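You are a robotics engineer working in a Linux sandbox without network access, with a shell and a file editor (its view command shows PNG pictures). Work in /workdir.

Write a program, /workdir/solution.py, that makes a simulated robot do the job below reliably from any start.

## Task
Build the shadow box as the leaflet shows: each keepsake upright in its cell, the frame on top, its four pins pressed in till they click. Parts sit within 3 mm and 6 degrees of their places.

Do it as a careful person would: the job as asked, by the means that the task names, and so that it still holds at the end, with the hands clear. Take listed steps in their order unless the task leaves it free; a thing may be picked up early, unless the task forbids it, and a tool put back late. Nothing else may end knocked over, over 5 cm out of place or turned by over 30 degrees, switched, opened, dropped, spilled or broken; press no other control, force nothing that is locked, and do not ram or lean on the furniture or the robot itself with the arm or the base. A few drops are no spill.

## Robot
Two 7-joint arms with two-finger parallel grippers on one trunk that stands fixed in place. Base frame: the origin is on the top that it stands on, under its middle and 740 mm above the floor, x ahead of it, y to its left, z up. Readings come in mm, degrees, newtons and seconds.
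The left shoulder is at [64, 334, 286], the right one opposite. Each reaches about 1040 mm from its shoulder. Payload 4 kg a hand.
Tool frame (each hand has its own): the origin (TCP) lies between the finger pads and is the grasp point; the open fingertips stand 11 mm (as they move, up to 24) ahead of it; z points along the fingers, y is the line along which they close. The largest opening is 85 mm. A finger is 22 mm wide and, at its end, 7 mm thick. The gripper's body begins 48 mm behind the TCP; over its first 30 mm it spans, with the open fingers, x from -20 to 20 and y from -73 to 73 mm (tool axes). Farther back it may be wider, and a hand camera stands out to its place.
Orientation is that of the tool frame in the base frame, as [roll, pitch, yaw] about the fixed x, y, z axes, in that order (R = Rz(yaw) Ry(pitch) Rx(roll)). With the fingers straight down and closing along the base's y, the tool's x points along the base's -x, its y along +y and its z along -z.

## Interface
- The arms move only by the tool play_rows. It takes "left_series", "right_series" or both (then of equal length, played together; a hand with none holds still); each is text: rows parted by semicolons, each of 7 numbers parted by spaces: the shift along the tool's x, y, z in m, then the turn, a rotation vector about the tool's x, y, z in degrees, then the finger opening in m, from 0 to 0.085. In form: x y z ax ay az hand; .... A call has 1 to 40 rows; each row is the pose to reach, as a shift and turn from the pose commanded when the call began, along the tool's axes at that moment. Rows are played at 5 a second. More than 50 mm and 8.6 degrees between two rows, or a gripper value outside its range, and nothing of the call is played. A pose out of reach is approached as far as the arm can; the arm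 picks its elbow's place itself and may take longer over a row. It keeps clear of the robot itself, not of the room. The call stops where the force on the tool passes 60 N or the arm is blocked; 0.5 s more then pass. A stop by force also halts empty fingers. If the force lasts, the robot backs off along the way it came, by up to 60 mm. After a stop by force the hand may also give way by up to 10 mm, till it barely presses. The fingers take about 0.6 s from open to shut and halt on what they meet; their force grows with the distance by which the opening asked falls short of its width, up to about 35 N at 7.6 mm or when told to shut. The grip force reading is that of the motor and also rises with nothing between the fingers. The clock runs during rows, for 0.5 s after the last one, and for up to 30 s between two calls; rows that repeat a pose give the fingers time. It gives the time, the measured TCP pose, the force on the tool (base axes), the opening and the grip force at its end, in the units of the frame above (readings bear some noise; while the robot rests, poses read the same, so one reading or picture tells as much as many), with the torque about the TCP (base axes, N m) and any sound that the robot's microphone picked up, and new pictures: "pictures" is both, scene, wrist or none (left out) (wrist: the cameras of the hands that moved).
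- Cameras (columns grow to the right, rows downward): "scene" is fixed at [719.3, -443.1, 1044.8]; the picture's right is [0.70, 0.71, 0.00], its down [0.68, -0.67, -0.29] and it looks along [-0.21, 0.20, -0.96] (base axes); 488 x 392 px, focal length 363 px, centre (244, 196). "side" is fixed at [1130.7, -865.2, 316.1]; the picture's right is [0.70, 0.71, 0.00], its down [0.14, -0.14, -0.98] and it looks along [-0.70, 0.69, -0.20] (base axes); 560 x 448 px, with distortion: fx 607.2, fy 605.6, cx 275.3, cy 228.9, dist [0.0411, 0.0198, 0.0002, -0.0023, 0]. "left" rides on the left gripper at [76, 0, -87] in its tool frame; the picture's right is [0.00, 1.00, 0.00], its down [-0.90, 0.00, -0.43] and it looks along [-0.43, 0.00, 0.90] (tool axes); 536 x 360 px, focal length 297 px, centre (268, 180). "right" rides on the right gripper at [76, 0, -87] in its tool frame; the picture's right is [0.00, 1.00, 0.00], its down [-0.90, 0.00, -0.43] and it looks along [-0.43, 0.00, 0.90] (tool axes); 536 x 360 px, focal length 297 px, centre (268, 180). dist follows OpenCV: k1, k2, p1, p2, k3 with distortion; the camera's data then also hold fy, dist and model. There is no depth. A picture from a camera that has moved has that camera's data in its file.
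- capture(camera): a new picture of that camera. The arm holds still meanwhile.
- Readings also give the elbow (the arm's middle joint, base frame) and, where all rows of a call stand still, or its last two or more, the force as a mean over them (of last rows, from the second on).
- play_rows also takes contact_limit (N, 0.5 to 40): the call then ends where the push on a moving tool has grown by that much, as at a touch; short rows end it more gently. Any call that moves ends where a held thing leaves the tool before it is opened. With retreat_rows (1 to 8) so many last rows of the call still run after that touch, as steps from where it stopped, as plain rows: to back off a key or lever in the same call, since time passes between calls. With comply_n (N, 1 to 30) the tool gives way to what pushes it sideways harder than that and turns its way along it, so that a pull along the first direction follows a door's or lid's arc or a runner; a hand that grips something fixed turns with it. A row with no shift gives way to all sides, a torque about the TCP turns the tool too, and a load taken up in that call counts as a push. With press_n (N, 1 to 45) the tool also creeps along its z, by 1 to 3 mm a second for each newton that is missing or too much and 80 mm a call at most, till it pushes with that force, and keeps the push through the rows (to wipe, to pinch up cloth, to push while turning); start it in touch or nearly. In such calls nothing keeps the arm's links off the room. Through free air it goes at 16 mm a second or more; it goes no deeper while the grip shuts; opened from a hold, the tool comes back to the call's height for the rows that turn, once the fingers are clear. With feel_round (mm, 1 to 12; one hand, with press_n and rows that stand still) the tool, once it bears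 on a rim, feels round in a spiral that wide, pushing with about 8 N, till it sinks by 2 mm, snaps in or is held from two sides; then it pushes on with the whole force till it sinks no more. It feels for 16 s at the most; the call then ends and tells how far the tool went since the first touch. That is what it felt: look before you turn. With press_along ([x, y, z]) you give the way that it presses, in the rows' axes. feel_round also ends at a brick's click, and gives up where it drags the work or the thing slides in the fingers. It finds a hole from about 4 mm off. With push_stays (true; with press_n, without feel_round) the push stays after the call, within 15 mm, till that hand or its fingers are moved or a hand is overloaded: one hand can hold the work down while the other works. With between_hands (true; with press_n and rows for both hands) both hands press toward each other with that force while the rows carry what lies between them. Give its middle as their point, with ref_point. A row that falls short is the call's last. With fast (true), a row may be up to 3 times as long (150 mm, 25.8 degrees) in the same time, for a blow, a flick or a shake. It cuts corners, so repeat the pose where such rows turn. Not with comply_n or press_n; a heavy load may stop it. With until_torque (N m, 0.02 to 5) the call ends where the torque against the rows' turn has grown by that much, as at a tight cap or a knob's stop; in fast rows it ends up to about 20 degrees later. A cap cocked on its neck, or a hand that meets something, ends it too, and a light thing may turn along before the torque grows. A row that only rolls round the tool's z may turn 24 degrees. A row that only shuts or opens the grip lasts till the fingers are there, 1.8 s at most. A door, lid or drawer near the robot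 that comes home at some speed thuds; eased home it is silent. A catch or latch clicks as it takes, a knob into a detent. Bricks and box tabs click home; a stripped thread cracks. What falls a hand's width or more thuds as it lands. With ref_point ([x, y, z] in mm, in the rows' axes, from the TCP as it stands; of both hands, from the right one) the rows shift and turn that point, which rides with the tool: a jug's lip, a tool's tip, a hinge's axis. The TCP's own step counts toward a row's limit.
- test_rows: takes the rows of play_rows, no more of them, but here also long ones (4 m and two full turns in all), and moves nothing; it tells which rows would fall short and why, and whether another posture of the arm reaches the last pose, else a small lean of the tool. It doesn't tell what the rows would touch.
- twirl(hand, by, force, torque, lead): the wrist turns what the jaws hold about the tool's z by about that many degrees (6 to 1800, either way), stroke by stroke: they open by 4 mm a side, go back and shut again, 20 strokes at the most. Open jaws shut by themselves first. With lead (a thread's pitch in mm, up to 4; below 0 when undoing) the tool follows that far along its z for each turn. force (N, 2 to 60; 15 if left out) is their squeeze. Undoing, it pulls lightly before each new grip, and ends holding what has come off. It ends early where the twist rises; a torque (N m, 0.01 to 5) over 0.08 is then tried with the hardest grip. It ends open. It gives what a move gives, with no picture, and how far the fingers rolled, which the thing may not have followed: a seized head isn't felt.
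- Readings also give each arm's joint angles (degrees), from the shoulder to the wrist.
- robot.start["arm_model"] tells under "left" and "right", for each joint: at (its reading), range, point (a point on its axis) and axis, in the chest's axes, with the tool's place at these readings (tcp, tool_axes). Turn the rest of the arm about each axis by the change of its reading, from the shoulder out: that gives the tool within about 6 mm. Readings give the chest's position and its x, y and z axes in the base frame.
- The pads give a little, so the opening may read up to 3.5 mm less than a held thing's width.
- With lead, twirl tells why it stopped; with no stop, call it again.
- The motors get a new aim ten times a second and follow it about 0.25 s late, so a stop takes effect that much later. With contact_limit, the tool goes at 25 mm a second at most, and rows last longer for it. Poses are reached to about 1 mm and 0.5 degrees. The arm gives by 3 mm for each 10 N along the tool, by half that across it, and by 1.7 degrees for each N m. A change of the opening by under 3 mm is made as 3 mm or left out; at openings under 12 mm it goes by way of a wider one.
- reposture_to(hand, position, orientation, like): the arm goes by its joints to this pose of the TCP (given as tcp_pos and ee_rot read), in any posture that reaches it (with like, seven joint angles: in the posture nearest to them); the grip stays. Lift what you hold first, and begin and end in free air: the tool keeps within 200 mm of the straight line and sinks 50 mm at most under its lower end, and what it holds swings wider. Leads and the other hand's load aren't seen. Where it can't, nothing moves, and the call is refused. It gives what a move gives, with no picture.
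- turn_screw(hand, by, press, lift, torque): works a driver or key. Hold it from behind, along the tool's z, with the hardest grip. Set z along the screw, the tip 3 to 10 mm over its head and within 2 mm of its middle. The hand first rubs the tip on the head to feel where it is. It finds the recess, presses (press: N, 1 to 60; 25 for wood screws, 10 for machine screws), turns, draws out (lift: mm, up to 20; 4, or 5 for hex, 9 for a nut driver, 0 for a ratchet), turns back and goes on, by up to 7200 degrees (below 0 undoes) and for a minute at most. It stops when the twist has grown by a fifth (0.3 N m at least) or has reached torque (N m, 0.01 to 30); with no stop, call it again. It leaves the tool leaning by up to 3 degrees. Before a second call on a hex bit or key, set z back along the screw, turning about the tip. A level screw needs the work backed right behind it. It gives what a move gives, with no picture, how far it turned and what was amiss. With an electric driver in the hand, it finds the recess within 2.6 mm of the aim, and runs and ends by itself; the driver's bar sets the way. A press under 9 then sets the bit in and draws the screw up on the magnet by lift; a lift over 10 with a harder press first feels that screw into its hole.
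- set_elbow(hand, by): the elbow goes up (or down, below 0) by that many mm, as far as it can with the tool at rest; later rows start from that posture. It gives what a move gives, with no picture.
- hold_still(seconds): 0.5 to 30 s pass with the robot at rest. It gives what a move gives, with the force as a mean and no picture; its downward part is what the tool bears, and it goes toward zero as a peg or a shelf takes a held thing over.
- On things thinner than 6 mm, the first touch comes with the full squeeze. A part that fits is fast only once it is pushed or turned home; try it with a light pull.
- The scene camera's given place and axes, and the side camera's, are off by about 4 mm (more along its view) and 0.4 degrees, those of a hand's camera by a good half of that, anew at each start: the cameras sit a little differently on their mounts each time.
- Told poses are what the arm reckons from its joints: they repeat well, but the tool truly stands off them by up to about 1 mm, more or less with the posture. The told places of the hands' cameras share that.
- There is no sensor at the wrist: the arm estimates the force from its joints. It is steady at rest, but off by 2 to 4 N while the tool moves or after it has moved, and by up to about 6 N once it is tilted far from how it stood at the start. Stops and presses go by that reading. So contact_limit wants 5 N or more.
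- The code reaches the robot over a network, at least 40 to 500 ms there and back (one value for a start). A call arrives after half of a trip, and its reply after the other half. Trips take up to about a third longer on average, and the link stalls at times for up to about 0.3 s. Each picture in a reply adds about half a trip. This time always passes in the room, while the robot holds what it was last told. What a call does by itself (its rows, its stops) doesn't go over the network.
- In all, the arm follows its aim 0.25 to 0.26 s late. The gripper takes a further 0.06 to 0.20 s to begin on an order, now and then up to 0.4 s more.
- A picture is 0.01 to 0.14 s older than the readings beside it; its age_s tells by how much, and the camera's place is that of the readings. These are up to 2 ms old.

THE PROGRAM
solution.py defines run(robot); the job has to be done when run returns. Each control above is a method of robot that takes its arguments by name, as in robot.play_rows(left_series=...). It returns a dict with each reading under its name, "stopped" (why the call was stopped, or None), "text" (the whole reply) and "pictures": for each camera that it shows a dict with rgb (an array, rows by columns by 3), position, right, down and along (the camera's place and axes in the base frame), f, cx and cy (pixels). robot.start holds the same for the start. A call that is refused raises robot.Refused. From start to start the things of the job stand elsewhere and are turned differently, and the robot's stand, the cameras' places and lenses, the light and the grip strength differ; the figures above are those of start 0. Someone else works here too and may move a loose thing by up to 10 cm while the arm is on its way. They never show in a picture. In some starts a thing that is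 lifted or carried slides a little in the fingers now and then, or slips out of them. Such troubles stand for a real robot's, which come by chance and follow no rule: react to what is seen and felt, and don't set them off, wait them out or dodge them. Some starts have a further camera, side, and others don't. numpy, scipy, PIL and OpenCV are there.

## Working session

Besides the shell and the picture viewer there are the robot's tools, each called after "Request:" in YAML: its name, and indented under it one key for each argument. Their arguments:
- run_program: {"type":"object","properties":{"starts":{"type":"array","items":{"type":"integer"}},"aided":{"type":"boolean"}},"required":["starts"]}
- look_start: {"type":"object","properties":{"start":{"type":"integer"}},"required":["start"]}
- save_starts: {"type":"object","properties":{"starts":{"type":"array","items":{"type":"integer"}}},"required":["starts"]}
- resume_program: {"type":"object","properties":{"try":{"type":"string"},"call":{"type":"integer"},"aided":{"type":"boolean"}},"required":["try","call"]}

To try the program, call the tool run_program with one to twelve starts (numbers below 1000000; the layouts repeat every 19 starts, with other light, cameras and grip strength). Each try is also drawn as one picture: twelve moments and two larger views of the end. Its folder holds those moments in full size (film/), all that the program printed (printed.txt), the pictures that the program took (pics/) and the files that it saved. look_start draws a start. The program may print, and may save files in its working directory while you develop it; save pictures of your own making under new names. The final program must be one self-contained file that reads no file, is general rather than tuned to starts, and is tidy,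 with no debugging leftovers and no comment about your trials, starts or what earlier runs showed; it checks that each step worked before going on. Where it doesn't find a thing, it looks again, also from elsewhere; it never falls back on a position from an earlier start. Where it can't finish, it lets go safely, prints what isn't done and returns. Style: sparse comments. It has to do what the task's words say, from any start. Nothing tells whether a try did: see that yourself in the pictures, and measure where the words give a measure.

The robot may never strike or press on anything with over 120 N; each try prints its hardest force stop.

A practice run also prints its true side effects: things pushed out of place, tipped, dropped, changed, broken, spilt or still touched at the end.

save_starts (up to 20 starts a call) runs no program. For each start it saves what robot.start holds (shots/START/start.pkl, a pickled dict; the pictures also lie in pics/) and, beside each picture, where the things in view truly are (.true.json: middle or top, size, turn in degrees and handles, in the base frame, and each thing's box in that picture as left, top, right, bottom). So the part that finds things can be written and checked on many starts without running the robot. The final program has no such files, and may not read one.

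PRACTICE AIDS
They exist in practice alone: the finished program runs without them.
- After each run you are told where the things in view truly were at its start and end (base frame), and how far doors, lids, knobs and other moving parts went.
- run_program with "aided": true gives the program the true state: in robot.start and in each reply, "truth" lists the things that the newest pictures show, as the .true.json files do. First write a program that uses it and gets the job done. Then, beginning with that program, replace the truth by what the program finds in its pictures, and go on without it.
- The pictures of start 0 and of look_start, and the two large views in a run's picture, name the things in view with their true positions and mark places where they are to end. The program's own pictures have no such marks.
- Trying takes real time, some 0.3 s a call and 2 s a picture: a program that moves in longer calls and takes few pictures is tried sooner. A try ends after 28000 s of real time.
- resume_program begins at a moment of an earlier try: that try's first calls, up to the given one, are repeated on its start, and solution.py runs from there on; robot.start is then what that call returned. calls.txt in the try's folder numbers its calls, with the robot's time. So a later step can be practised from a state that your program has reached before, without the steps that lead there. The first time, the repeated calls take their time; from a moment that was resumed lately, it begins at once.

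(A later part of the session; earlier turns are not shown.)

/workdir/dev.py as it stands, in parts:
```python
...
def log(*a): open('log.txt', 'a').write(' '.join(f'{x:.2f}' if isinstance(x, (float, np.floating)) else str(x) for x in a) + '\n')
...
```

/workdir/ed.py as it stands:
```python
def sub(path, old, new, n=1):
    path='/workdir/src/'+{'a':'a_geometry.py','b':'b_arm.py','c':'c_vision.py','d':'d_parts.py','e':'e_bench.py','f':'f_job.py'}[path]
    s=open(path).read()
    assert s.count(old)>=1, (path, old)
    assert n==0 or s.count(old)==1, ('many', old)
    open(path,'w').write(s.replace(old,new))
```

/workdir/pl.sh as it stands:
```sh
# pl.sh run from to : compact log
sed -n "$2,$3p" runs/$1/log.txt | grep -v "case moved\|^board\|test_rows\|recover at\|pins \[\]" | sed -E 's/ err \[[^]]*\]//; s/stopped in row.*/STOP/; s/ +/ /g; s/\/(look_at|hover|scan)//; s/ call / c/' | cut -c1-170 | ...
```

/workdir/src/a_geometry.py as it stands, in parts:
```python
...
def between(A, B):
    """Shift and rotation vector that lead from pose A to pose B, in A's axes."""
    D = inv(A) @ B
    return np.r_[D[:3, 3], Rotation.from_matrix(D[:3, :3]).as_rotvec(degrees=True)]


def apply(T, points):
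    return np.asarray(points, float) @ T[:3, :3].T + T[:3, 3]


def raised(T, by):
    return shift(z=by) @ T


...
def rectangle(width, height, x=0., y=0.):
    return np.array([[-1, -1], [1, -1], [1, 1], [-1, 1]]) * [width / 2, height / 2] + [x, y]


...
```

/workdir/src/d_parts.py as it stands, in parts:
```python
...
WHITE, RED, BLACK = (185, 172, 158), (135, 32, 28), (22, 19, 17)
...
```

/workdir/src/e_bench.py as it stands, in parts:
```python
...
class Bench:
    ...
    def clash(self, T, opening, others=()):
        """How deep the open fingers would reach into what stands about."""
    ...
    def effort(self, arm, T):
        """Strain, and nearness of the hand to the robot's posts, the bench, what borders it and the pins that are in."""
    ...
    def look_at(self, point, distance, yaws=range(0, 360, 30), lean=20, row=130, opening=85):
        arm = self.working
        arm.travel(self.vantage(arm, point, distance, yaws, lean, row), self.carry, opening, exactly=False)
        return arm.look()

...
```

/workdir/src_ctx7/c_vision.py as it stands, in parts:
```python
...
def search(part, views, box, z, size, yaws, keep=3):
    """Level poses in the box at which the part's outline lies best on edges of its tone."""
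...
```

View /workdir/v/a.png

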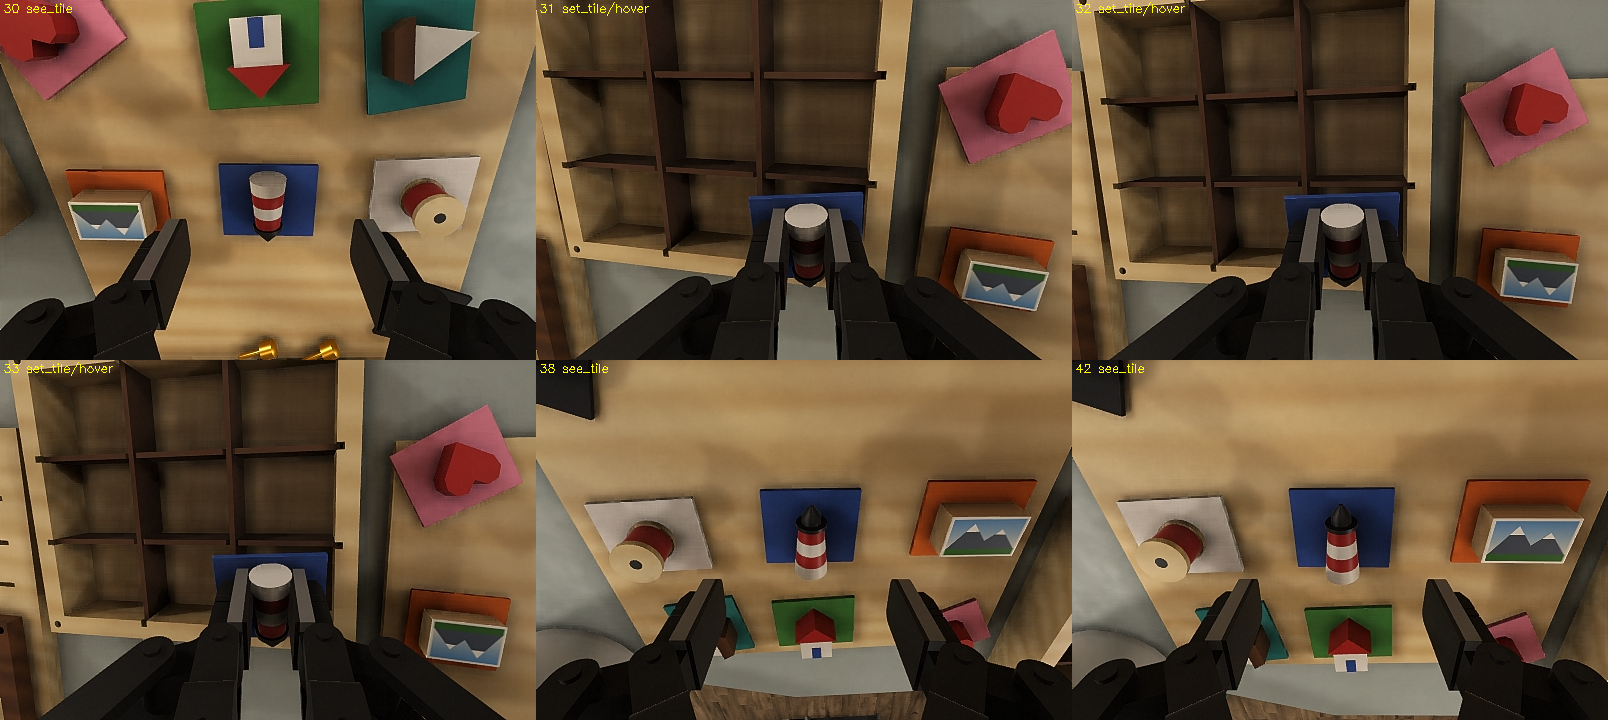

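```bash
cd /workdir; cat > t21.py <<'E'
import re,glob,sys,collections
import numpy as np
rows=collections.defaultdict(list)
for f in sorted(glob.glob('runs/0*/log.txt')):
    r=f.split('/')[1]
    if int(r[:3])<int(sys.argv[1]): continue
    step=None;first=False;plan=None
    for l in open(f):
        if l.startswith('STEP'): step=l.split()[2]
        if ' plan ' in l: plan=l.split()[-2:]
        if 'gripped' in l and 'SETBACK' not in l: first=True
        m=re.search(r'in hand \[([^\]]*)\] (\S+) (\S+) (\S+)',l)
        if m and first:
            first=False
            rows[step].append((float(m[4]),np.array(m[1].split(),float),r,plan,m[2]))
for k in sys.argv[2:]:
    print(k)
    for w,d,r,p,s in sorted(rows[k],key=lambda x:x[0]): print('  ',w,d.round(1).tolist(),r[1:3]+'_'+r[9:],p,s)
E
python3 t21.py 42 lighthouse star spool bottle
```

```text
lighthouse
   16.6 [-0.5, 0.4, -5.6, 3.1, -4.0, 0.4] 43_8 ['0.00', '19'] 0.79
   17.2 [-0.7, 4.6, -6.3, 6.5, -2.3, 1.5] 46_4 ['0.00', '19'] 0.92
   17.3 [-0.2, 2.2, -6.8, 5.8, -3.1, -3.1] 43_6 ['0.25', '19'] 0.97
   17.5 [-0.8, 0.2, -3.2, 3.0, -2.0, -1.5] 43_18 ['0.25', '19'] 0.89
   17.6 [-0.6, 4.1, -5.4, 6.3, 5.8, 3.8] 43_4 ['0.00', '19'] 1.00
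   17.6 [0.8, 2.0, -4.5, 2.1, 4.2, -0.4] 43_5 ['0.00', '19'] 0.97
   17.7 [-0.1, 2.1, -4.3, 3.8, 1.2, 0.7] 43_3 ['0.00', '19'] 0.97
   17.9 [-0.3, 0.7, -0.9, 2.6, 2.2, 1.8] 43_13 ['0.00', '19'] 0.76
   18.0 [0.9, 0.3, -2.6, 1.7, 1.2, -2.5] 43_12 ['0.00', '19'] 1.00
   18.0 [-0.0, -1.9, -1.2, -2.3, 0.6, 0.1] 43_14 ['1.00', '19'] 0.98
   18.0 [0.4, 2.9, -3.9, 2.5, 3.3, 1.1] 43_9 ['0.00', '19'] 1.00
   18.0 [0.6, 1.2, -2.4, 2.3, 2.0, -0.5] 46_32 ['0.00', '19'] 1.00
   18.2 [-0.2, 2.4, -2.1, -0.9, -1.1, -0.6] 43_19 ['0.00', '19'] 0.94
   18.4 [0.4, 0.8, -2.5, -0.5, -0.9, -3.0] 43_15 ['0.00', '19'] 1.00
star
   26.0 [0.3, -3.0, -6.7, -7.6, 2.8, -1.0] 43_4 ['0.00', '28.50'] 0.91
   26.0 [-0.2, 0.1, -3.0, -0.4, -0.5, 0.7] 43_4 ['0.00', '28.50'] 1.00
   26.6 [-0.2, 1.7, -5.6, 8.2, 1.0, 1.4] 43_8 ['0.00', '28.50'] 0.90
   26.8 [0.5, 3.4, -4.9, 4.9, -0.3, -0.0] 43_9 ['0.00', '28.50'] 0.95
   27.2 [0.5, 2.8, -3.1, 3.5, -1.4, 0.1] 43_13 ['0.00', '28.50'] 0.87
   27.2 [-0.6, 3.2, -4.3, 6.0, -1.4, -0.3] 43_6 ['0.00', '28.50'] 1.00
   27.4 [-0.0, 0.9, -3.4, 4.0, 0.9, 0.4] 43_19 ['0.00', '28.50'] 1.00
   27.5 [0.0, 0.8, -2.8, 2.3, -0.0, -0.1] 43_14 ['0.00', '28.50'] 1.00
   27.5 [-0.1, 2.4, -3.1, 3.5, 0.0, -0.0] 43_5 ['0.00', '28.50'] 0.95
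   27.6 [-1.2, 2.1, -2.2, 3.2, 0.4, -0.3] 43_18 ['0.00', '28.50'] 1.00
   27.6 [-0.3, 0.3, -2.0, 2.5, -1.4, 0.0] 43_3 ['0.00', '28.50'] 1.00
   27.9 [-0.8, 1.6, -2.6, 2.6, -1.2, -0.0] 43_12 ['0.00', '28.50'] 0.93
   28.1 [0.1, 1.0, -1.2, -1.8, -0.1, -0.0] 43_15 ['0.00', '28.50'] 0.92
   28.3 [0.8, -1.1, 0.9, -0.9, -1.5, 0.8] 46_32 ['0.00', '28.50'] 0.94
spool
   23.4 [-0.3, 0.5, -0.6, -3.4, 0.9, -0.5] 43_18 ['0.00', '24'] 0.91
   23.5 [-1.0, -0.1, -1.2, 2.1, 0.2, 0.1] 43_12 ['2.25', '24'] 0.98
   23.5 [-0.5, -0.8, -1.7, 1.7, 0.6, 0.9] 43_4 ['2.25', '24'] 0.96
   23.5 [0.5, -0.4, -0.4, -3.9, -0.3, 0.3] 43_6 ['1.00', '24'] 0.96
   23.6 [-0.3, -0.5, -2.4, -0.8, 0.1, -2.2] 43_19 ['4.00', '24'] 0.93
   23.6 [-0.5, 0.3, -1.8, -0.6, 0.2, -0.2] 43_9 ['2.25', '24'] 0.98
   23.6 [0.8, 0.0, -0.7, -2.0, -0.6, 0.8] 46_32 ['2.25', '24'] 0.98
   23.7 [-0.3, -1.0, -2.4, 2.3, 0.4, 0.5] 43_15 ['2.25', '24'] 0.95
   23.7 [0.4, 1.4, -1.8, -3.0, -0.7, -0.2] 43_3 ['2.25', '24'] 1.00
   24.0 [1.0, -0.4, 0.4, 0.6, -0.2, -0.4] 43_12 ['0.25', '24'] 0.97
bottle
   17.5 [-1.2, -1.7, -0.1, 2.7, 0.6, 0.7] 43_18 ['0.00', '18'] 1.00
   17.5 [-0.1, 0.5, 0.1, 1.1, 0.0, 0.3] 43_19 ['0.25', '18'] 1.00
   17.6 [-1.0, -1.8, 0.1, 2.4, 1.0, 0.0] 43_12 ['0.00', '18'] 1.00
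   17.6 [-0.8, -2.0, 0.6, 2.8, -0.2, -0.3] 46_32 ['0.25', '18'] 1.00
   17.7 [0.1, 0.7, -0.4, -3.0, -0.9, -0.5] 43_15 ['0.25', '18'] 0.81
   17.7 [-0.3, -2.3, -0.3, 3.4, -0.2, 0.5] 43_3 ['0.00', '18'] 1.00
   17.7 [-0.6, -0.7, 1.2, 3.0, -0.6, 0.0] 43_6 ['0.25', '18'] 0.98
   18.0 [0.2, 1.8, 0.2, -2.5, -0.5, 0.5] 43_4 ['0.25', '18'] 0.98
   18.0 [-0.3, 0.4, -0.2, -3.3, 0.4, -0.1] 43_9 ['0.25', '18'] 0.96
   18.1 [-0.0, 0.2, 0.1, -2.8, 0.5, -0.3] 43_5 ['0.25', '18'] 1.00
```

```bash
cd /workdir; python3 t21.py 42 boat compass heart house photo; grep -h -A3 "plan .* 39.50\|plan .* 27.10" runs/04*/log.txt | grep "plan\|gripped" | cut -c1-120 | head -20; ./pl.sh 046_start32 1 400 | grep -B12 -A3 SETBACK
```

```text
boat
   25.8 [0.3, -1.3, 1.1, 1.1, 0.5, -1.6] 43_19 ['4.00', '25.60'] 0.91
   25.9 [-0.0, 0.6, -0.6, -2.3, -0.1, -0.5] 43_8 ['2.25', '25.60'] 0.98
   25.9 [0.7, -0.9, 1.0, 0.3, -2.0, 1.4] 46_32 ['0.25', '25.60'] 0.86
   26.0 [0.2, 1.1, -0.2, -0.3, 0.4, -0.5] 43_15 ['2.25', '25.60'] 0.98
   26.0 [-0.0, 1.4, 0.1, -0.1, -0.4, -0.7] 43_3 ['2.25', '25.60'] 0.95
   26.0 [-0.3, -0.1, 0.3, 1.9, -0.5, -0.6] 43_4 ['2.25', '25.60'] 1.00
   26.0 [-0.1, 1.3, 0.6, -0.3, -0.1, 0.6] 43_5 ['2.25', '25.60'] 1.00
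   26.0 [-0.5, 0.3, 0.9, -0.8, -0.1, -0.8] 43_9 ['2.25', '25.60'] 1.00
   32.6 [-0.7, -0.2, 0.9, -0.1, -0.4, 0.2] 43_6 ['1.25', '33.30'] 1.00
   32.8 [-0.0, 0.3, 1.2, -0.4, 0.3, -0.2] 43_12 ['1.00', '33.30'] 1.00
   32.8 [1.1, -0.4, 0.7, -0.3, 1.4, -0.1] 43_14 ['1.25', '33.30'] 0.94
   33.2 [0.1, -0.5, 0.8, -0.8, -0.9, 2.2] 43_18 ['1.25', '33.30'] 1.00
compass
   25.5 [-0.3, -0.7, 2.4, 1.1, -1.2, -0.1] 43_12 ['0.00', '26'] 0.79
   25.5 [-1.8, -3.2, 5.7, -0.1, 1.5, 0.6] 43_15 ['0.00', '26'] 0.93
   25.5 [0.1, 2.9, 3.5, 5.6, -2.4, 1.9] 43_18 ['0.25', '26'] 0.71
   25.5 [-0.1, 0.3, 0.5, 0.8, -0.4, -0.2] 43_19 ['0.00', '26'] 0.78
   25.5 [-0.8, -2.2, 1.9, -5.1, -2.4, -1.4] 43_3 ['0.00', '26'] 0.79
   25.5 [-0.1, 0.9, 0.0, -0.2, -1.4, 0.0] 43_4 ['0.00', '26'] 0.88
   25.5 [-0.2, -1.5, 2.2, -3.8, -3.3, -1.2] 43_6 ['0.00', '26'] 0.80
   25.5 [0.3, 12.9, 0.1, 7.2, 4.8, 2.3] 43_8 ['0.00', '26'] 0.71
   25.6 [-0.2, -1.3, 3.1, -0.0, -0.2, -0.3] 43_5 ['0.00', '26'] 0.77
   25.6 [-0.1, -1.0, 1.5, 0.5, 0.5, 0.3] 46_32 ['0.25', '26'] 0.91
   25.7 [1.6, 11.3, 0.5, 3.8, 7.8, 2.8] 43_14 ['1.00', '26'] 0.77
   30.8 [-1.0, -0.1, 0.3, -0.9, -0.1, 0.8] 43_14 ['1.25', '31'] 0.85
   30.8 [0.2, -0.6, -0.4, 0.7, -0.6, 0.1] 43_9 ['1.25', '31'] 0.85
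heart
   25.7 [-1.0, -1.3, 1.1, 1.8, -0.1, -7.3] 43_14 ['0.00', '26'] 0.93
   25.8 [0.3, -1.0, 0.3, 2.8, -0.4, 0.5] 43_19 ['0.00', '26'] 0.98
   25.8 [-0.6, -1.2, 0.7, 3.4, -0.1, 0.1] 43_6 ['0.00', '26'] 0.98
   25.9 [0.1, 0.5, 0.4, 0.9, -0.7, -0.2] 43_18 ['0.25', '26'] 0.92
   25.9 [0.4, -0.9, 0.0, 2.6, 0.3, -0.2] 46_32 ['0.00', '26'] 1.00
   26.0 [0.1, -0.3, 1.9, 1.6, 0.3, -0.0] 43_12 ['0.00', '26'] 0.98
   26.0 [-0.4, -2.1, 0.4, 2.0, 0.7, 0.6] 43_15 ['0.00', '26'] 0.91
   26.0 [0.0, -0.7, 0.7, 1.8, -0.1, -0.3] 43_3 ['0.00', '26'] 1.00
   26.0 [0.2, -0.2, 0.8, -0.1, -0.2, -0.1] 43_4 ['0.25', '26'] 1.00
   26.0 [0.3, -1.0, 1.7, 2.3, -0.9, 0.2] 43_5 ['0.00', '26'] 1.00
   26.0 [0.4, -0.3, 0.1, 2.6, -0.3, -0.0] 43_9 ['0.00', '26'] 1.00
house
   25.8 [-0.9, 1.3, 1.1, 1.1, 1.9, -0.9] 43_19 ['0.00', '26'] 0.94
   25.8 [0.1, 0.5, 0.9, -1.1, -0.4, -0.0] 43_6 ['0.25', '26'] 1.00
   25.9 [0.4, -0.4, 0.4, 1.8, 0.3, -0.1] 46_32 ['0.00', '26'] 0.98
   26.0 [0.2, -0.7, 2.2, 1.6, 0.6, 0.9] 43_12 ['0.00', '26'] 1.00
   26.0 [-0.3, -1.4, 1.1, 1.3, 0.1, 0.9] 43_15 ['0.00', '26'] 0.95
   26.0 [-0.0, -1.3, 1.4, -2.0, -0.1, 0.4] 43_3 ['0.25', '26'] 1.00
   26.0 [0.2, -0.1, 0.0, -1.5, 0.1, 0.0] 43_4 ['0.25', '26'] 1.00
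   26.0 [0.4, -0.8, 1.0, -0.7, -1.2, -0.2] 43_5 ['0.25', '26'] 1.00
   26.0 [0.6, 0.1, 0.8, 0.6, 0.2, 0.2] 43_9 ['0.00', '26'] 0.98
   30.8 [1.0, -1.1, 0.4, 0.5, 1.3, -0.1] 43_18 ['2.00', '30.70'] 0.94
photo
   23.9 [1.9, -0.3, 1.1, -0.8, 0.8, -0.4] 43_15 ['0.00', '24'] 0.97
   23.9 [2.2, 0.1, -0.2, 1.6, 2.5, -0.4] 43_19 ['0.25', '24'] 1.00
   23.9 [2.8, -0.3, -0.7, -0.1, 3.5, -0.0] 43_3 ['0.25', '24'] 1.00
   23.9 [0.9, -0.1, 0.6, 0.0, 1.6, -0.3] 43_5 ['0.25', '24'] 1.00
   24.0 [-0.8, -0.8, 0.6, 0.8, 1.4, 0.2] 43_12 ['0.00', '24'] 1.00
   24.0 [1.9, -0.4, 0.7, 0.1, 3.0, -0.1] 43_4 ['0.25', '24'] 1.00
   24.0 [-0.6, 0.3, -0.6, -0.4, 2.5, 0.2] 43_9 ['0.25', '24'] 1.00
   24.0 [0.3, -0.8, 1.1, -0.1, 1.1, 0.1] 46_32 ['0.25', '24'] 0.91
   24.1 [2.2, -1.4, 0.9, -1.8, 1.7, 0.2] 43_18 ['0.00', '24'] 1.00
   24.1 [-0.6, -0.7, 0.5, 0.4, 1.5, 0.1] 43_6 ['0.00', '24'] 1.00
  plan left 13.43 3.25 27.10
  plan left 9.02 1.25 39.50
  plan left 3.14 0.25 19
  plan left 8.04 1.00 39.50
  plan left 6.26 1.00 39.50
  plan left 1.37 0.25 19
  plan left 5.07 1.25 39.50
  plan left 5.10 1.00 39.50
  plan left 1.50 1.00 39.50
   gripped at [ 253.9 -205.6   34.2] err [-0.   0.2 -0.8  0.1 -0.3  0.1] F [ 0.6 -1.4  3.8] w 39.20  
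STEP a pin 910.20
 #76 pin_views r c415pins [('lying', 174.0, -80.0, 15.0, -106, 0.8), ('standing', 324.0, -52.0, 31.0, 99, 0.67), ('lying', 109.0, -145.0, 6.0, 84, 0.49)]
 plan left 6.50 1.50 13.00
 #77 look_at_pin l c422 close [('lying', 172.0, -81.7, 14.5, -104, 0.89)]
 plan left 5.75 0.75 13.00
 #78 take_pin l c428 two views [ 0.92 0.42 0.04 -1.01 1.41 0. ] 0.89
 gripped at [173.3 -79.5 34.2] F [-0.9 -0.2 1.7] w 12.80 
 laid at [ 306.7 -134.1 34.2] F [-0.3 2.6 3.1] w 12.80 
 plan right 0.34 0.00 13
 #79 look_at_pin r c445 close [('lying', 304.5, -132.7, 14.3, 180, 0.87)]
 plan right 0.86 0.00 13
 #80 take_pin r c449 two views [-1.7 0.08 0.25 -0.56 0.98 0.01] 0.27
SETBACK a pin it is no longer where it was 
STEP a pin 997.60
 #81 pin_views r c454pins [('standing', 309.0, -60.0, 31.0, 52, 0.7), ('lying', 292.0, -136.0, 14.0, 179, 0.67), ('lying', 57.0, -138.0, 7.0, 78, 0.51)]
 plan right 0.00 0.00 13
```

```bash
cd /workdir; cat src/b_arm.py
```

```text
# ---------------------------------------------------------------- arms

WRIST = 309.5
HAND = np.array([[70, 0, -100, 34], [0, 0, -80, 40], [0, 0, -140, 45], [0, 0, -220, 46], [0, 0, -WRIST, 56]])
GUARD = np.vstack([HAND, [[0, 30, -40, 45], [0, -30, -40, 45], [0, 0, -100, 55], [0, 0, -220, 55]]])
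PARKED = {"left": shift(330, 230, 380) @ pointing(180), "right": shift(230, -680, 350) @ pointing(110)}
READY = {"left": shift(330, -80, 330) @ pointing(120), "right": shift(330, -180, 330) @ pointing(180, 20)}
ALOFT = 190.


class Chain:
    """Kinematics of one arm, from the model that the robot gives at the start."""

    def __init__(self, start, side):
        model = start["arm_model"][side]
        chest = pose(start["chest position"], np.array(start["chest axes"]).T)
        self.zero = np.array(model["at"])
        self.low, self.high = np.array(model["range"]).T
        self.points = apply(chest, model["point"])
        self.axes = unit(np.array(model["axis"]) @ chest[:3, :3].T)
        self.tool = chest @ pose(model["tcp"], np.array(model["tool_axes"]).T)

    def forward(self, q):
        turns = Rotation.from_rotvec(self.axes * np.radians(q - self.zero)[:, None]).as_matrix()
        T, points, axes = np.eye(4), [], []
        for point, axis, R in zip(self.points, self.axes, turns):
            points.append(apply(T, point))
            axes.append(T[:3, :3] @ axis)
            T = T @ pose(point - R @ point, R)
        return T @ self.tool, np.array(points), np.array(axes)

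    def bearing(self, T):
        wrist = apply(T, (0, 0, -WRIST)) - self.points[0]
        return np.degrees(np.arctan2(wrist[1], wrist[0]))

    def inverse(self, T, swivel=0.):
        """Joint angles with the elbow up and the third joint at swivel, or None."""
        if not 240 < norm(apply(T, (0, 0, -WRIST)) - self.points[1]) < 734:
            return None
        q = np.array([self.bearing(T) * self.axes[0, 2], 30, swivel, 90, 0, 60, 0])
        q[6] = between(self.forward(q)[0], T)[5]
        free = [0, 1, 3, 4, 5, 6]
        for _ in range(40):
            here, points, axes = self.forward(q)
            error = np.r_[(T - here)[:3, 3] / 300, Rotation.from_matrix((T @ inv(here))[:3, :3]).as_rotvec()]
            if np.abs(error).max() < 2e-3:
                return wrap(q)
            J = np.c_[np.cross(axes, here[:3, 3] - points) / 300, axes].T[:, free]
            d = np.linalg.solve(J.T @ J + 1e-4 * np.eye(6), J.T @ error)
            q[free] += np.degrees(d) * min(1, 0.5 / np.abs(d).max())
        return None

    def strain(self, T):
        """0 for an easy pose, more near a joint's end or a singular wrist, inf out of reach."""
        q = self.inverse(T)
        if q is None or not (14 < q[3] < 141 and 2 < q[5] < 112 and abs(q[4]) < 110 and abs(q[6]) < 168):
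            return np.inf
        return (max(0, q[3] - 130) + max(0, 35 - q[3]) / 2 + max(0, 20 - q[5])
                + max(0, abs(q[6]) - 150) / 2 + max(0, abs(q[4]) - 45) / 5) / 10


class Arm:
    def __init__(self, robot, side):
        self.robot, self.side = robot, side
        self.chain = Chain(robot.start, side)
        self.read(robot.start)
        self.aim = self.at
        self.opening, self.bulky = min(85., self.width), False
        self.mount = inv(self.at) @ camera_pose(robot.start["pictures"][side])
        self.correction = np.eye(4)
        self.gain = np.ones(3, np.float32)

    def read(self, reply):
        side = self.side
        self.reply = reply
        axes = Rotation.from_euler("xyz", reply[side + "_ee_rot"], degrees=True).as_matrix()
        self.at = pose(reply[side + "_tcp_pos"], axes)
        self.width = reply[side + "_grip_width"]
        self.force = np.array(reply[side + "_force"])
        self.moment = np.array(reply[side + "_moment"])
        self.q = np.array(reply[side + "_joint angles"])
        self.elbow = np.array(reply[side + "_elbow"])

    def rows(self, way):
        return {self.side + "_series": "; ".join(
            " ".join(f"{v:.6f}" for v in [*between(self.aim, T) / [1e3, 1e3, 1e3, 1, 1, 1], opening / 1e3])
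            for T, opening in way)}

    def play(self, poses, opening=None, **options):
        """One row for each pose. True if the last one was reached."""
        self.opening = self.opening if opening is None else float(np.clip(opening, 0, 85))
        for first in range(0, len(poses), 40):
            part = poses[first:first + 40]
            self.read(self.robot.play_rows(**self.rows([(T, self.opening) for T in part]), **options))
            stopped = self.reply["stopped"] or ""
            if "on the row's line" in stopped:
                row = int(re.search(r"row (\d+)", stopped).group(1))
                A, B = ([self.aim] + part)[row - 1:row + 1]
                way = between(A, B)
                self.aim = A @ step(way * (between(A, self.at)[:3] @ way[:3]) / max(way[:3] @ way[:3], 1e-3))
            elif stopped or "out of reach" in self.reply["text"]:
                self.aim = self.at
            else:
                self.aim = part[-1]
                continue
            if "left the tool" in stopped:
                raise Setback("it slipped out of the fingers")
            return False
        return True

    def bumped(self):
        stopped = self.reply["stopped"]
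        return bool(stopped) and "robot's body" not in stopped

    def line(self, goal, start=None, stride=30., swing=7.):
        start = self.aim if start is None else start
        d = between(start, goal)
        n = max(1, int(np.ceil(max(norm(d[:3]) / stride, norm(d[3:]) / swing))))
        return [start @ step(d * k / n) for k in range(1, n + 1)]

    def move(self, goal, opening=None, stride=30., **options):
        return self.play(self.line(goal, stride=stride), opening, **options)

    def through(self, goals, stride, swing, **options):
        way = []
        for goal in goals:
            way += self.line(goal, way[-1] if way else None, stride, swing)
        return self.play(way, **options)

    def grip(self, opening):
        self.play([self.aim] * 3, opening)
        return self.width

    def route(self, goal, height, start=None, q=None):
        """Up, across and down, turning the way that keeps the last joint in its range.

        A bulky load is kept level; otherwise the wrist takes the shortest way.
        """
        start, q = (self.aim, self.q) if start is None else (start, q)
        A, B = (at_height(T, max(height, T[2, 3])) for T in (start, goal))
        target = self.chain.inverse(goal)
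        yaws = [yaw_of(T @ DOWN) for T in (A, B)]
        leans = [between(pointing(yaw), T) if self.bulky else between(np.eye(4), T @ inv(pointing(yaw)))
                 for T, yaw in zip((A, B), yaws)]
        spin = wrap(yaws[1] - yaws[0])
        if target is not None and abs(target[6]) < 170:
            sense = self.chain.axes[0, 2]
            expected = sense * (target[[0, 4, 6]].sum() - q[[0, 4, 6]].sum() + 0.7 * q[2])
            spin += 360 * round((expected - spin) / 360)
        n = int(np.ceil(max(1, norm((B - A)[:3, 3]) / 38, (abs(spin) + norm((leans[1] - leans[0])[3:])) / 8)))
        across = []
        for t in np.arange(1, n + 1) / n:
            lean, upright = turn(*(leans[0] * (1 - t) + leans[1] * t)[3:]), pointing(yaws[0] + spin * t)
            across.append(shift(*(A * (1 - t) + B * t)[:3, 3]) @ (upright @ lean if self.bulky else lean @ upright))
        up = self.line(A, start) if A[2, 3] > start[2, 3] + 1 else []
        return up + across + (self.line(goal, B) if B[2, 3] > goal[2, 3] + 1 else [])

    def rise(self, z, stride=30.):
        """Straight up or, where that is out of reach, slanting homeward."""
        if self.aim[2, 3] < z - 1 and not self.move(at_height(self.aim, z), stride=stride) and not self.bumped():
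            home = (READY[self.side] - self.aim)[:3, 3]
            self.move(shift(*(home * (z - self.aim[2, 3]) / home[2])) @ self.aim, stride=stride)
        return self.aim[2, 3] > z - 3

    def lift_elbow(self):
        shoulder = self.chain.points[1]
        axis = unit(apply(self.at, (0, 0, -WRIST)) - shoulder)
        out = self.elbow - shoulder - axis * (axis @ (self.elbow - shoulder))
        if norm(out) * norm(axis[:2]) - out[2] > 22:
            log('  elbow', self.side, self.q)
            self.read(self.robot.set_elbow(hand=self.side, by=300))

    def travel(self, goal, height=0., opening=None, exactly=True):
        """By rows where they get there, else by the joints, high over the bench.

        The rows go in stages, as the elbow sinks while the hand turns.
        """
        def arrives(way):
            for first in range(0, len(way), 12):
                stage = self.line(way[first], stride=40, swing=8.3) + way[first + 1:first + 12]
                reached = self.play(stage, opening)
                if self.bumped() or norm(between(self.aim, stage[-1])) > 20:
                    return False
                self.lift_elbow()
            return reached or not exactly or self.move(goal)

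        there = arrives(self.route(goal, height))
        if not there and not self.bumped() and self.rise(ALOFT):
            log('  by the joints', self.side, self.q)
            high = at_height(goal, max(goal[2, 3], ALOFT))
            vias = (shift(*(t * (READY[self.side] - high)[:3, 3])) @ high for t in (0, 0.3, 0.6, 1))
            self.reposture(next((T for T in vias if self.chain.strain(T) < np.inf), READY[self.side]))
            there = arrives(self.route(goal, max(height, goal[2, 3] + 20)))
        if not there:
            raise Setback(self.reply["stopped"] or f"the {self.side} hand did not get where it was sent")
        self.aim = self.aim @ step(0.25 * between(self.aim, self.at))

    def detour(self, goals, height, opening):
        """Asks the robot about the way to these poses: 0 if it is free, 2 if it takes another posture, else inf."""
        way, start, q = [], self.aim, self.q
        for goal in goals:
            way += self.route(goal, height, start, q)[-2::-4][::-1] + [goal]
            start, q = goal, self.chain.inverse(goal)
        text = self.robot.test_rows(**self.rows([(T, opening) for T in way[:40]]))["text"]
        log('  test_rows', text[:200]) if "every row is in reach" not in text else None
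        if "every row is in reach" in text:
            return 0
        return 2 if "another posture" in text and "would meet" not in text else np.inf

    def reposture(self, goal):
        q = self.chain.inverse(goal)
        angles = Rotation.from_matrix(goal[:3, :3]).as_euler("xyz", degrees=True)
        self.read(self.robot.reposture_to(hand=self.side, position=goal[:3, 3].tolist(),
                                          orientation=angles.tolist(), like=q.tolist()))
        self.aim = self.at if self.reply["stopped"] else goal

    def look(self):
        picture = self.robot.capture(camera=self.side)["pictures"][self.side]
        return View(picture, self)

    def camera_on(self, point, distance, axes, row=130):
        """Tool pose with these axes that shows the point in the given row of the picture."""
        seen = apply(self.mount, unit(np.array([0, (row - 180) / 297, 1])) * distance)
        return shift(*(np.asarray(point) - apply(axes, seen))) @ axes
```

```bash
cd /workdir; python3 - <<'E'
from ed import sub
sub('d', """          (BLACK, 14, rectangle(5, 6, 0, 13))]),""", """          (BLACK, 14, rectangle(5, 6, 0, 13))], squeeze=2.2),""")
E
n=$(grep -n "STEP a pin 997" runs/046_start32/log.txt | cut -d: -f1); sed -n "$n,\$p" runs/046_start32/log.txt | grep -v "case moved" | cut -c1-220 | grep -B14 -A10 SETBACK
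```

```text
pins []
    #98 pin_views/scan l call 586
pins [('lying', 247.0, -8.0, 6.0, -3, 0.59)]
  plan right 1.84 0.00 13
    #99 look_at_pin/look_at r call 593
  close [('lying', 247.2, -6.5, 6.2, -4, 0.79)]
  test_rows right hand would fall short: row 8, 9, 10, 11, 12, 13 (row 8: the arm would meet the robot's body; short by 1.0 mm and 43.0 degrees; another posture of the arm reaches the last pose)
  test_rows right hand would fall short: row 8, 9, 10, 11, 12, 13, 15 (row 8: the arm would meet the robot's body; short by 1.0 mm and 43.0 degrees; another posture of the arm reaches the last pose)
  test_rows right hand would fall short: row 8, 9, 10, 11, 12, 13, 15 (row 8: the arm would meet the robot's body; short by 1.0 mm and 43.0 degrees; another posture of the arm reaches the last pose)
  test_rows right hand would fall short: row 8, 9, 10, 11, 12, 13 (row 8: the arm would meet the robot's body; short by 1.0 mm and 43.0 degrees; another posture of the arm reaches the last pose)
  test_rows right hand would fall short: row 8, 9, 10, 11, 12, 13 (row 8: the arm would meet the robot's body; short by 1.0 mm and 42.0 degrees; another posture of the arm reaches the last pose)
  test_rows right hand would fall short: row 8, 9, 10, 11, 12, 13, 15 (row 8: the arm would meet the robot's body; short by 1.0 mm and 42.0 degrees; another posture of the arm reaches the last pose)
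  test_rows right hand would fall short: row 8, 9, 10, 11, 12, 13 (row 8: the arm would meet the robot's body; short by 1.0 mm and 42.0 degrees; another posture of the arm reaches the last pose)
  test_rows right hand would fall short: row 8, 9, 10, 11, 12, 13, 15 (row 8: the arm would meet the robot's body; short by 1.0 mm and 42.0 degrees; another posture of the arm reaches the last pose)
SETBACK a pin it is out of reach 
   recover at [203.1  17.4  23.4] err [ 0.4  0.1  0.1  0.  -0.1 -0.1] F [0.  1.6 1.8] w 85.20  
STEP a pin 1317.00
    #100 pin_views/scan r call 606
board [ 237.9 -184.4    7.9    1.7    0. ] 0.99 154.97
pins []
    #101 pin_views/scan r call 609
pins []
    #102 pin_views/scan l call 615
pins [('lying', 247.0, -8.0, 6.0, -4, 0.57)]
  plan right 4.77 0.00 13
```

```bash
cd /workdir; awk '$1>=440 && $1<=452' runs/046_start32/trace.txt | cut -c1-220; python3 - <<'E'
from ed import sub
sub('f', """self.look_at(apply(fit.pose, (0, 0, 2)), 125)""", """self.look_at(apply(fit.pose, (0, 0, 2)), 130, lean=10)""")
sub('e', """                cost = self.effort(arm, T) + abs(swing) / 10 + norm(between(arm.aim, T)[3:]) / 200
""", """                cost = self.effort(arm, T) + abs(swing) / 10 + norm(between(arm.aim, T)[3:]) / 200
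                cost += self.clash(raised(T, -14), 85) if T[2, 3] < 90 else 0
""")
E
grep -n "def finger_corners" -A14 src/*.py; cat exp.py; cat build.py
```

```text
440 974.0 left at [329.9 230.4 379.7] rot [180.0, -0.2, -0.1] q [ 25.2  -3.8   4.7  96.8   0.4  86.8 -20.5] F [ 0.7  0.2 -0.1] w 21.6 []
441 979.6 right at [ 330.5 -179.8  330. ] rot [179.8, -20.1, -0.2] q [ 38.4 -11.1  -3.1 115.4  14.6  61.3 -47.1] F [ 1.2  0.  -0.3] w 85.2 []
443 983.3 right at [281.4 -90.4  90.2] rot [179.7, -20.1, -60.0] q [  58.    30.4   -6.5  118.6   27.6   46.6 -145.8] F [0.5 0.9 0. ] w 85.2 []
444 984.6 right at [286.3 -88.2  41.2] rot [-178.1, -19.8, -61.3] q [  61.6   36.6   -1.8  121.4   32.2   36.3 -152.6] F [ 3.9 -0.4 26.3] w 86.4 []
447 991.7 right at [ 308.5 -121.7  118.2] rot [172.9, 9.0, -15.5] q [ 16.7  29.1 -28.  113.9  12.   51.5 -66.2] F [-0.3  0.9 -0.5] w 60.4 []
448 993.5 right at [ 315.7 -132.7   60.8] rot [179.6, 17.7, -0.1] q [  7.4  40.6 -32.1 113.5  14.3  46.7 -46.9] F [1.  0.7 0.8] w 60.4 []
450 995.8 right at [ 316.  -132.8   61.2] rot [179.6, 17.5, -0.1] q [  7.4  40.5 -32.1 113.6  14.4  46.6 -47. ] F [0.6 0.7 1.1] w 65.2 []
451 997.6 right at [ 316.  -132.6   86.1] rot [179.6, 17.5, -0.1] q [  6.4  37.5 -33.5 112.5  12.5  50.4 -46. ] F [ 0.   0.8 -0.9] w 65.2 []
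452 1000.4 right at [ 330.1 -179.1  328.9] rot [179.8, -19.7, 0.0] q [ -6.2 -13.5 -36.4 114.5   2.4  59.5 -31.6] F [ 1.3  1.3 -0.1] w 65.2 []
src/a_geometry.py:117:def finger_corners(opening):
src/a_geometry.py-118-    """Points up the corners of both fingers, in the tool frame."""
src/a_geometry.py-119-    profile = ([(8, 7.5, 0), (8, 0, 0), (11, 0, 3), (11, 0, 20)] + [(11, 7.5, up) for up in range(3, 38, 2)]
src/a_geometry.py-120-               + [(7, 13, up) for up in np.arange(6.5, 38, 2)] + [(15, 33, 42), (20, 33, 70)])
src/a_geometry.py-121-    return np.array([(a * x, b * (opening / 2 + y), fingertip(opening) - up)
src/a_geometry.py-122-                     for (x, y, up), a, b in product(profile, (1, -1), (1, -1))])

def run(robot):
    job = Job(Counting(robot))
    job.left.move(at_height(job.left.aim, 380))
    job.left.reposture(PARKED["left"])
    job.right.reposture(READY["right"])
    def show(a, n):
        print(n, a.reply['time'], a.q, 'elbow', a.reply[a.side + '_elbow'], 'err', between(a.aim, a.at), 'F', a.force)
    def elbow(a):
        r = job.robot.set_elbow(hand=a.side, by=300)
        a.read(r)
        print('   ', [l for l in r['text'].split('\n') if not l.startswith(('left_', 'right_', 'chest'))], r['stopped'])
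        show(a, 'set')
        a.play([a.aim] * 2)
        show(a, 'held')
    a = job.right
    for T in [shift(590, -230, 150) @ pointing(270, 20), shift(400, -230, 150) @ pointing(300, 20), READY['right'], shift(330, -125, 150) @ pointing(120, 10), shift(578, -336, 140) @ pointing(270, 70)]:
        a.travel(T, 150)
        show(a, 'went')
        elbow(a)
    job.use(job.left)
    a = job.left
    for T in [shift(296, -41, 120) @ pointing(30, 20), shift(335, -14, 120) @ pointing(220, 20), shift(430, -200, 150) @ pointing(200, 20), READY['left'], shift(330, 230, 380) @ pointing(180)]:
        a.travel(T, 150)
        show(a, 'went')
        elbow(a)
    job.robot.capture(camera='scene')
import sys,glob,re
src=''.join(open(p).read() for p in sorted(glob.glob('/workdir/src/*.py')))
if len(sys.argv)==1:
    src=''.join(l for l in src.splitlines(True) if not re.match(r'\s*(log|st|checkpoint)\(',l))
open('/workdir/solution.py','w').write(src+''.join(open(p).read() for p in sys.argv[1:]))
import runpy; runpy.run_path('/workdir/solution.py')
```

```bash
cd /workdir; cp -r src src_ctx8; python3 build.py dev.py; cat dev.py
```

```text
# ---- dev
import pickle, sys, traceback
np.set_printoptions(precision=2, suppress=True, linewidth=200, legacy='1.25')
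def info(T): return np.round([*T[:3, 3], yaw_of(T), tilt_of(T)], 1)
def log(*a): open('log.txt', 'a').write(' '.join(f'{x:.2f}' if isinstance(x, (float, np.floating)) else str(x) for x in a) + '\n')
_look = Arm.look
NV = [0]
def _kept(self):
    view = _look(self)
    f = sys._getframe(1)
    name = f.f_code.co_name
    if name in ('look_at', 'hover', 'scan'): name = f.f_back.f_code.co_name + '/' + name
    name = f'{NV[0]} {name}'
    log(f'    #{name}', self.side[0], 'call', getattr(self.robot, 'n', 0)); NV[0] += 1
    pickle.dump(dict(name=name, rgb=view.rgb.astype(np.uint8), told=view.told, f=view.f, side=self.side,
        mount=self.mount, corr=self.correction, width=self.width, gain=self.gain), open('views.pkl', 'ab'))
    return view
Arm.look = _kept
_read = Arm.read
def _traced(self, reply):
    _read(self, reply)
    extra = [l for l in reply['text'].split('\n') if l.split(':')[0].replace('left_', '').replace('right_', '') not in
             ('time', 'tcp_pos', 'ee_rot', 'force', 'moment', 'grip_width', 'grip_force', 'joint angles', 'elbow', 'chest position', 'chest axes', 'stops so far', 'mean force') and 'joints allow' not in l]
    open('trace.txt', 'a').write(f"{getattr(self.robot, 'n', 0)} {reply['time']} {self.side} at {self.at[:3,3]} rot {reply[self.side+'_ee_rot']} q {self.q} F {self.force} w {self.width} {extra}\n")
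Arm.read = _traced
def st(a, n=''):
    r = a.reply
    log('  ', n, 'at', a.at[:3, 3], 'err', between(a.aim, a.at).round(1), 'F', a.force, 'w', a.width, (r['stopped'] or '')[:70], [l[:90] for l in r['text'].split('\n') if 'reach' in l or 'sound' in l or 'hear' in l] or '')
class Counting:
    """dev: counts calls so that checkpoints can be resumed"""
    def __init__(self, robot, n=0): self.r, self.n = robot, n
    def __getattr__(self, k):
        v = getattr(self.r, k)
        if k in ('start', 'Refused'): return v
        def f(**kw):
            self.n += 1
            return v(**kw)
        return f
def checkpoint(job, name):
    d = dict(job.__dict__); d['left'], d['right'] = dict(job.left.__dict__), dict(job.right.__dict__); d['working'] = job.working.side
    d['views'], d['loose'] = {}, []
    d.pop('top'); d.pop('robot')
    for s in ('left', 'right'): d[s].pop('reply'); d[s].pop('chain'); d[s].pop('robot')
    pickle.dump((job.robot.n, d), open(f'cp_{name}.pkl', 'wb')); log('    cp', name, 'call', job.robot.n)
def restore(robot, run, name):
    import glob
    n, d = pickle.load(open(glob.glob(f'/workdir/runs/{run}*/cp_{name}.pkl')[0], 'rb'))
    job = Job.__new__(Job); job.__dict__.update(d); job.robot = Counting(robot, n)
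    for s in ('left', 'right'):
        a = Arm.__new__(Arm); a.__dict__.update(d[s]); a.robot = job.robot; a.chain = Chain(robot.start, s); a.reply = robot.start; setattr(job, s, a)
    job.working = getattr(job, d['working']); job.views = {}
    job.top = FRAME if job.height > RIM else CASE
    return job
def resume(robot, run, left, count=99):
    job = restore(robot, run, left)
    work(job, job.steps()[-left:][:count])
_run = run
def run(robot):
    try: _run(Counting(robot))
    except Exception as e: log('SETBACK CRASH', traceback.format_exc()); print('CRASH', repr(e)[:100])
```

Request:
run_program:
  starts: [4,57]

```text
start 4: the program ran to its end; ended at 611 s after 301 calls; force stops 0; side effects: none; picture: runs/047_start4/film.png
truly, at the start (base frame, mm): keepsake case middle [494.0, -288.0, 18.0], turned 0.0 degrees; lighthouse tile middle [248.0, -205.0, 19.0], turned -3.0 degrees; star tile middle [503.0, -97.0, 9.0], turned -178.0 degrees; boat tile middle [177.0, -282.0, 18.0], turned 97.0 degrees; compass tile middle [147.0, -110.0, 17.0], turned -112.0 degrees; heart tile middle [342.0, -300.0, 18.0], turned 28.0 degrees; bottle tile middle [195.0, 38.0, 10.0], turned 129.0 degrees; house tile middle [248.0, -282.0, 18.0], turned 1.0 degrees; photo tile middle [333.0, -205.0, 17.0], turned -3.0 degrees; spool tile middle [163.0, -205.0, 20.0], turned 0.0 degrees; long divider middle [736.0, -318.0, 17.0], turned -1.0 degrees; short divider middle [737.0, -252.0, 17.0], turned -1.0 degrees; long divider middle [736.0, -285.0, 17.0], turned -1.0 degrees; short divider middle [737.0, -219.0, 17.0], turned -1.0 degrees; glazed frame middle [740.0, -108.0, 20.0], turned -1.0 degrees; corner pin middle [217.0, -76.0, 15.0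], turned 33.0 degrees
truly, at the end (base frame, mm): keepsake case middle [495.0, -284.0, 18.0], turned 1.0 degrees; lighthouse tile middle [327.0, -106.0, 19.0], turned 0.0 degrees; star tile middle [503.0, -97.0, 9.0], turned -178.0 degrees; boat tile middle [177.0, -282.0, 18.0], turned 97.0 degrees; compass tile middle [147.0, -110.0, 17.0], turned -112.0 degrees; heart tile middle [342.0, -300.0, 18.0], turned 28.0 degrees; bottle tile middle [195.0, 38.0, 10.0], turned 129.0 degrees; house tile middle [248.0, -282.0, 18.0], turned 1.0 degrees; photo tile middle [333.0, -205.0, 17.0], turned -3.0 degrees; spool tile middle [163.0, -205.0, 20.0], turned 0.0 degrees; long divider middle [496.0, -310.0, 19.0], turned 1.0 degrees; short divider middle [525.0, -284.0, 19.0], turned -89.0 degrees; long divider middle [495.0, -259.0, 19.0], turned 1.0 degrees; short divider middle [466.0, -284.0, 19.0], turned -89.0 degrees; glazed frame middle [740.0, -107.0, 20.0], turned -1.0 degrees; corner pin middle [215.0, -73.0, 15.0], turned 124.0 degrees
the lighthouse: it slipped out of the fingers
the lighthouse: something is in the way of the fingers
the lighthouse: something is in the way of the fingers
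the lighthouse: its place cannot be made out
the lighthouse: it slipped out of the fingers
the lighthouse: something is in the way of the fingers
Not done: the lighthouse, the star, the boat, the compass, the heart, the bottle, the house, the photo, the spool, the frame, a pin, a pin, a pin, a pin

start 57: the program ran to its end; ended at 1357 s after 647 calls; force stops 0; side effects: none; picture: runs/047_start57/film.png
truly, at the start (base frame, mm): keepsake case middle [508.0, -192.0, 18.0], turned 0.0 degrees; lighthouse tile middle [239.0, -167.0, 19.0], turned -72.0 degrees; star tile middle [349.0, -108.0, 17.0], turned -5.0 degrees; boat tile middle [150.0, -320.0, 17.0], turned 105.0 degrees; compass tile middle [163.0, -128.0, 17.0], turned -1.0 degrees; heart tile middle [333.0, -282.0, 18.0], turned 2.0 degrees; bottle tile middle [196.0, 47.0, 10.0], turned -98.0 degrees; house tile middle [242.0, -296.0, 18.0], turned -141.0 degrees; photo tile middle [333.0, -205.0, 17.0], turned -3.0 degrees; spool tile middle [130.0, -228.0, 20.0], turned -99.0 degrees; long divider middle [746.0, -340.0, 17.0], turned 0.0 degrees; short divider middle [746.0, -274.0, 17.0], turned 0.0 degrees; long divider middle [746.0, -307.0, 17.0], turned 0.0 degrees; short divider middle [746.0, -241.0, 17.0], turned 0.0 degrees; glazed frame middle [737.0, -95.0, 20.0], turned -7.0 degrees; corner pin middle [142.0, -74.0, 15.0], turned 168.0 degrees
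truly, at the end (base frame, mm): keepsake case middle [531.0, -178.0, 18.0], turned 0.0 degrees; lighthouse tile middle [472.0, -128.0, 17.0], turned 0.0 degrees; star tile middle [531.0, -128.0, 15.0], turned 1.0 degrees; boat tile middle [589.0, -128.0, 16.0], turned 0.0 degrees; compass tile middle [472.0, -179.0, 15.0], turned 1.0 degrees; heart tile middle [530.0, -177.0, 16.0], turned 0.0 degrees; bottle tile middle [589.0, -178.0, 16.0], turned 0.0 degrees; house tile middle [473.0, -229.0, 16.0], turned 0.0 degrees; photo tile middle [531.0, -229.0, 15.0], turned 0.0 degrees; spool tile middle [590.0, -228.0, 18.0], turned -180.0 degrees; long divider middle [531.0, -153.0, 19.0], turned 0.0 degrees; short divider middle [561.0, -178.0, 19.0], turned -90.0 degrees; long divider middle [531.0, -203.0, 19.0], turned 0.0 degrees; short divider middle [502.0, -178.0, 19.0], turned -90.0 degrees; glazed frame middle [532.0, -178.0, 41.0], turned 0.0 degrees; corner pin middle [624.0, -259.0, 44.0], turned -46.0 degrees
the spool: it slipped out of the fingers
The shadow box is built.
```

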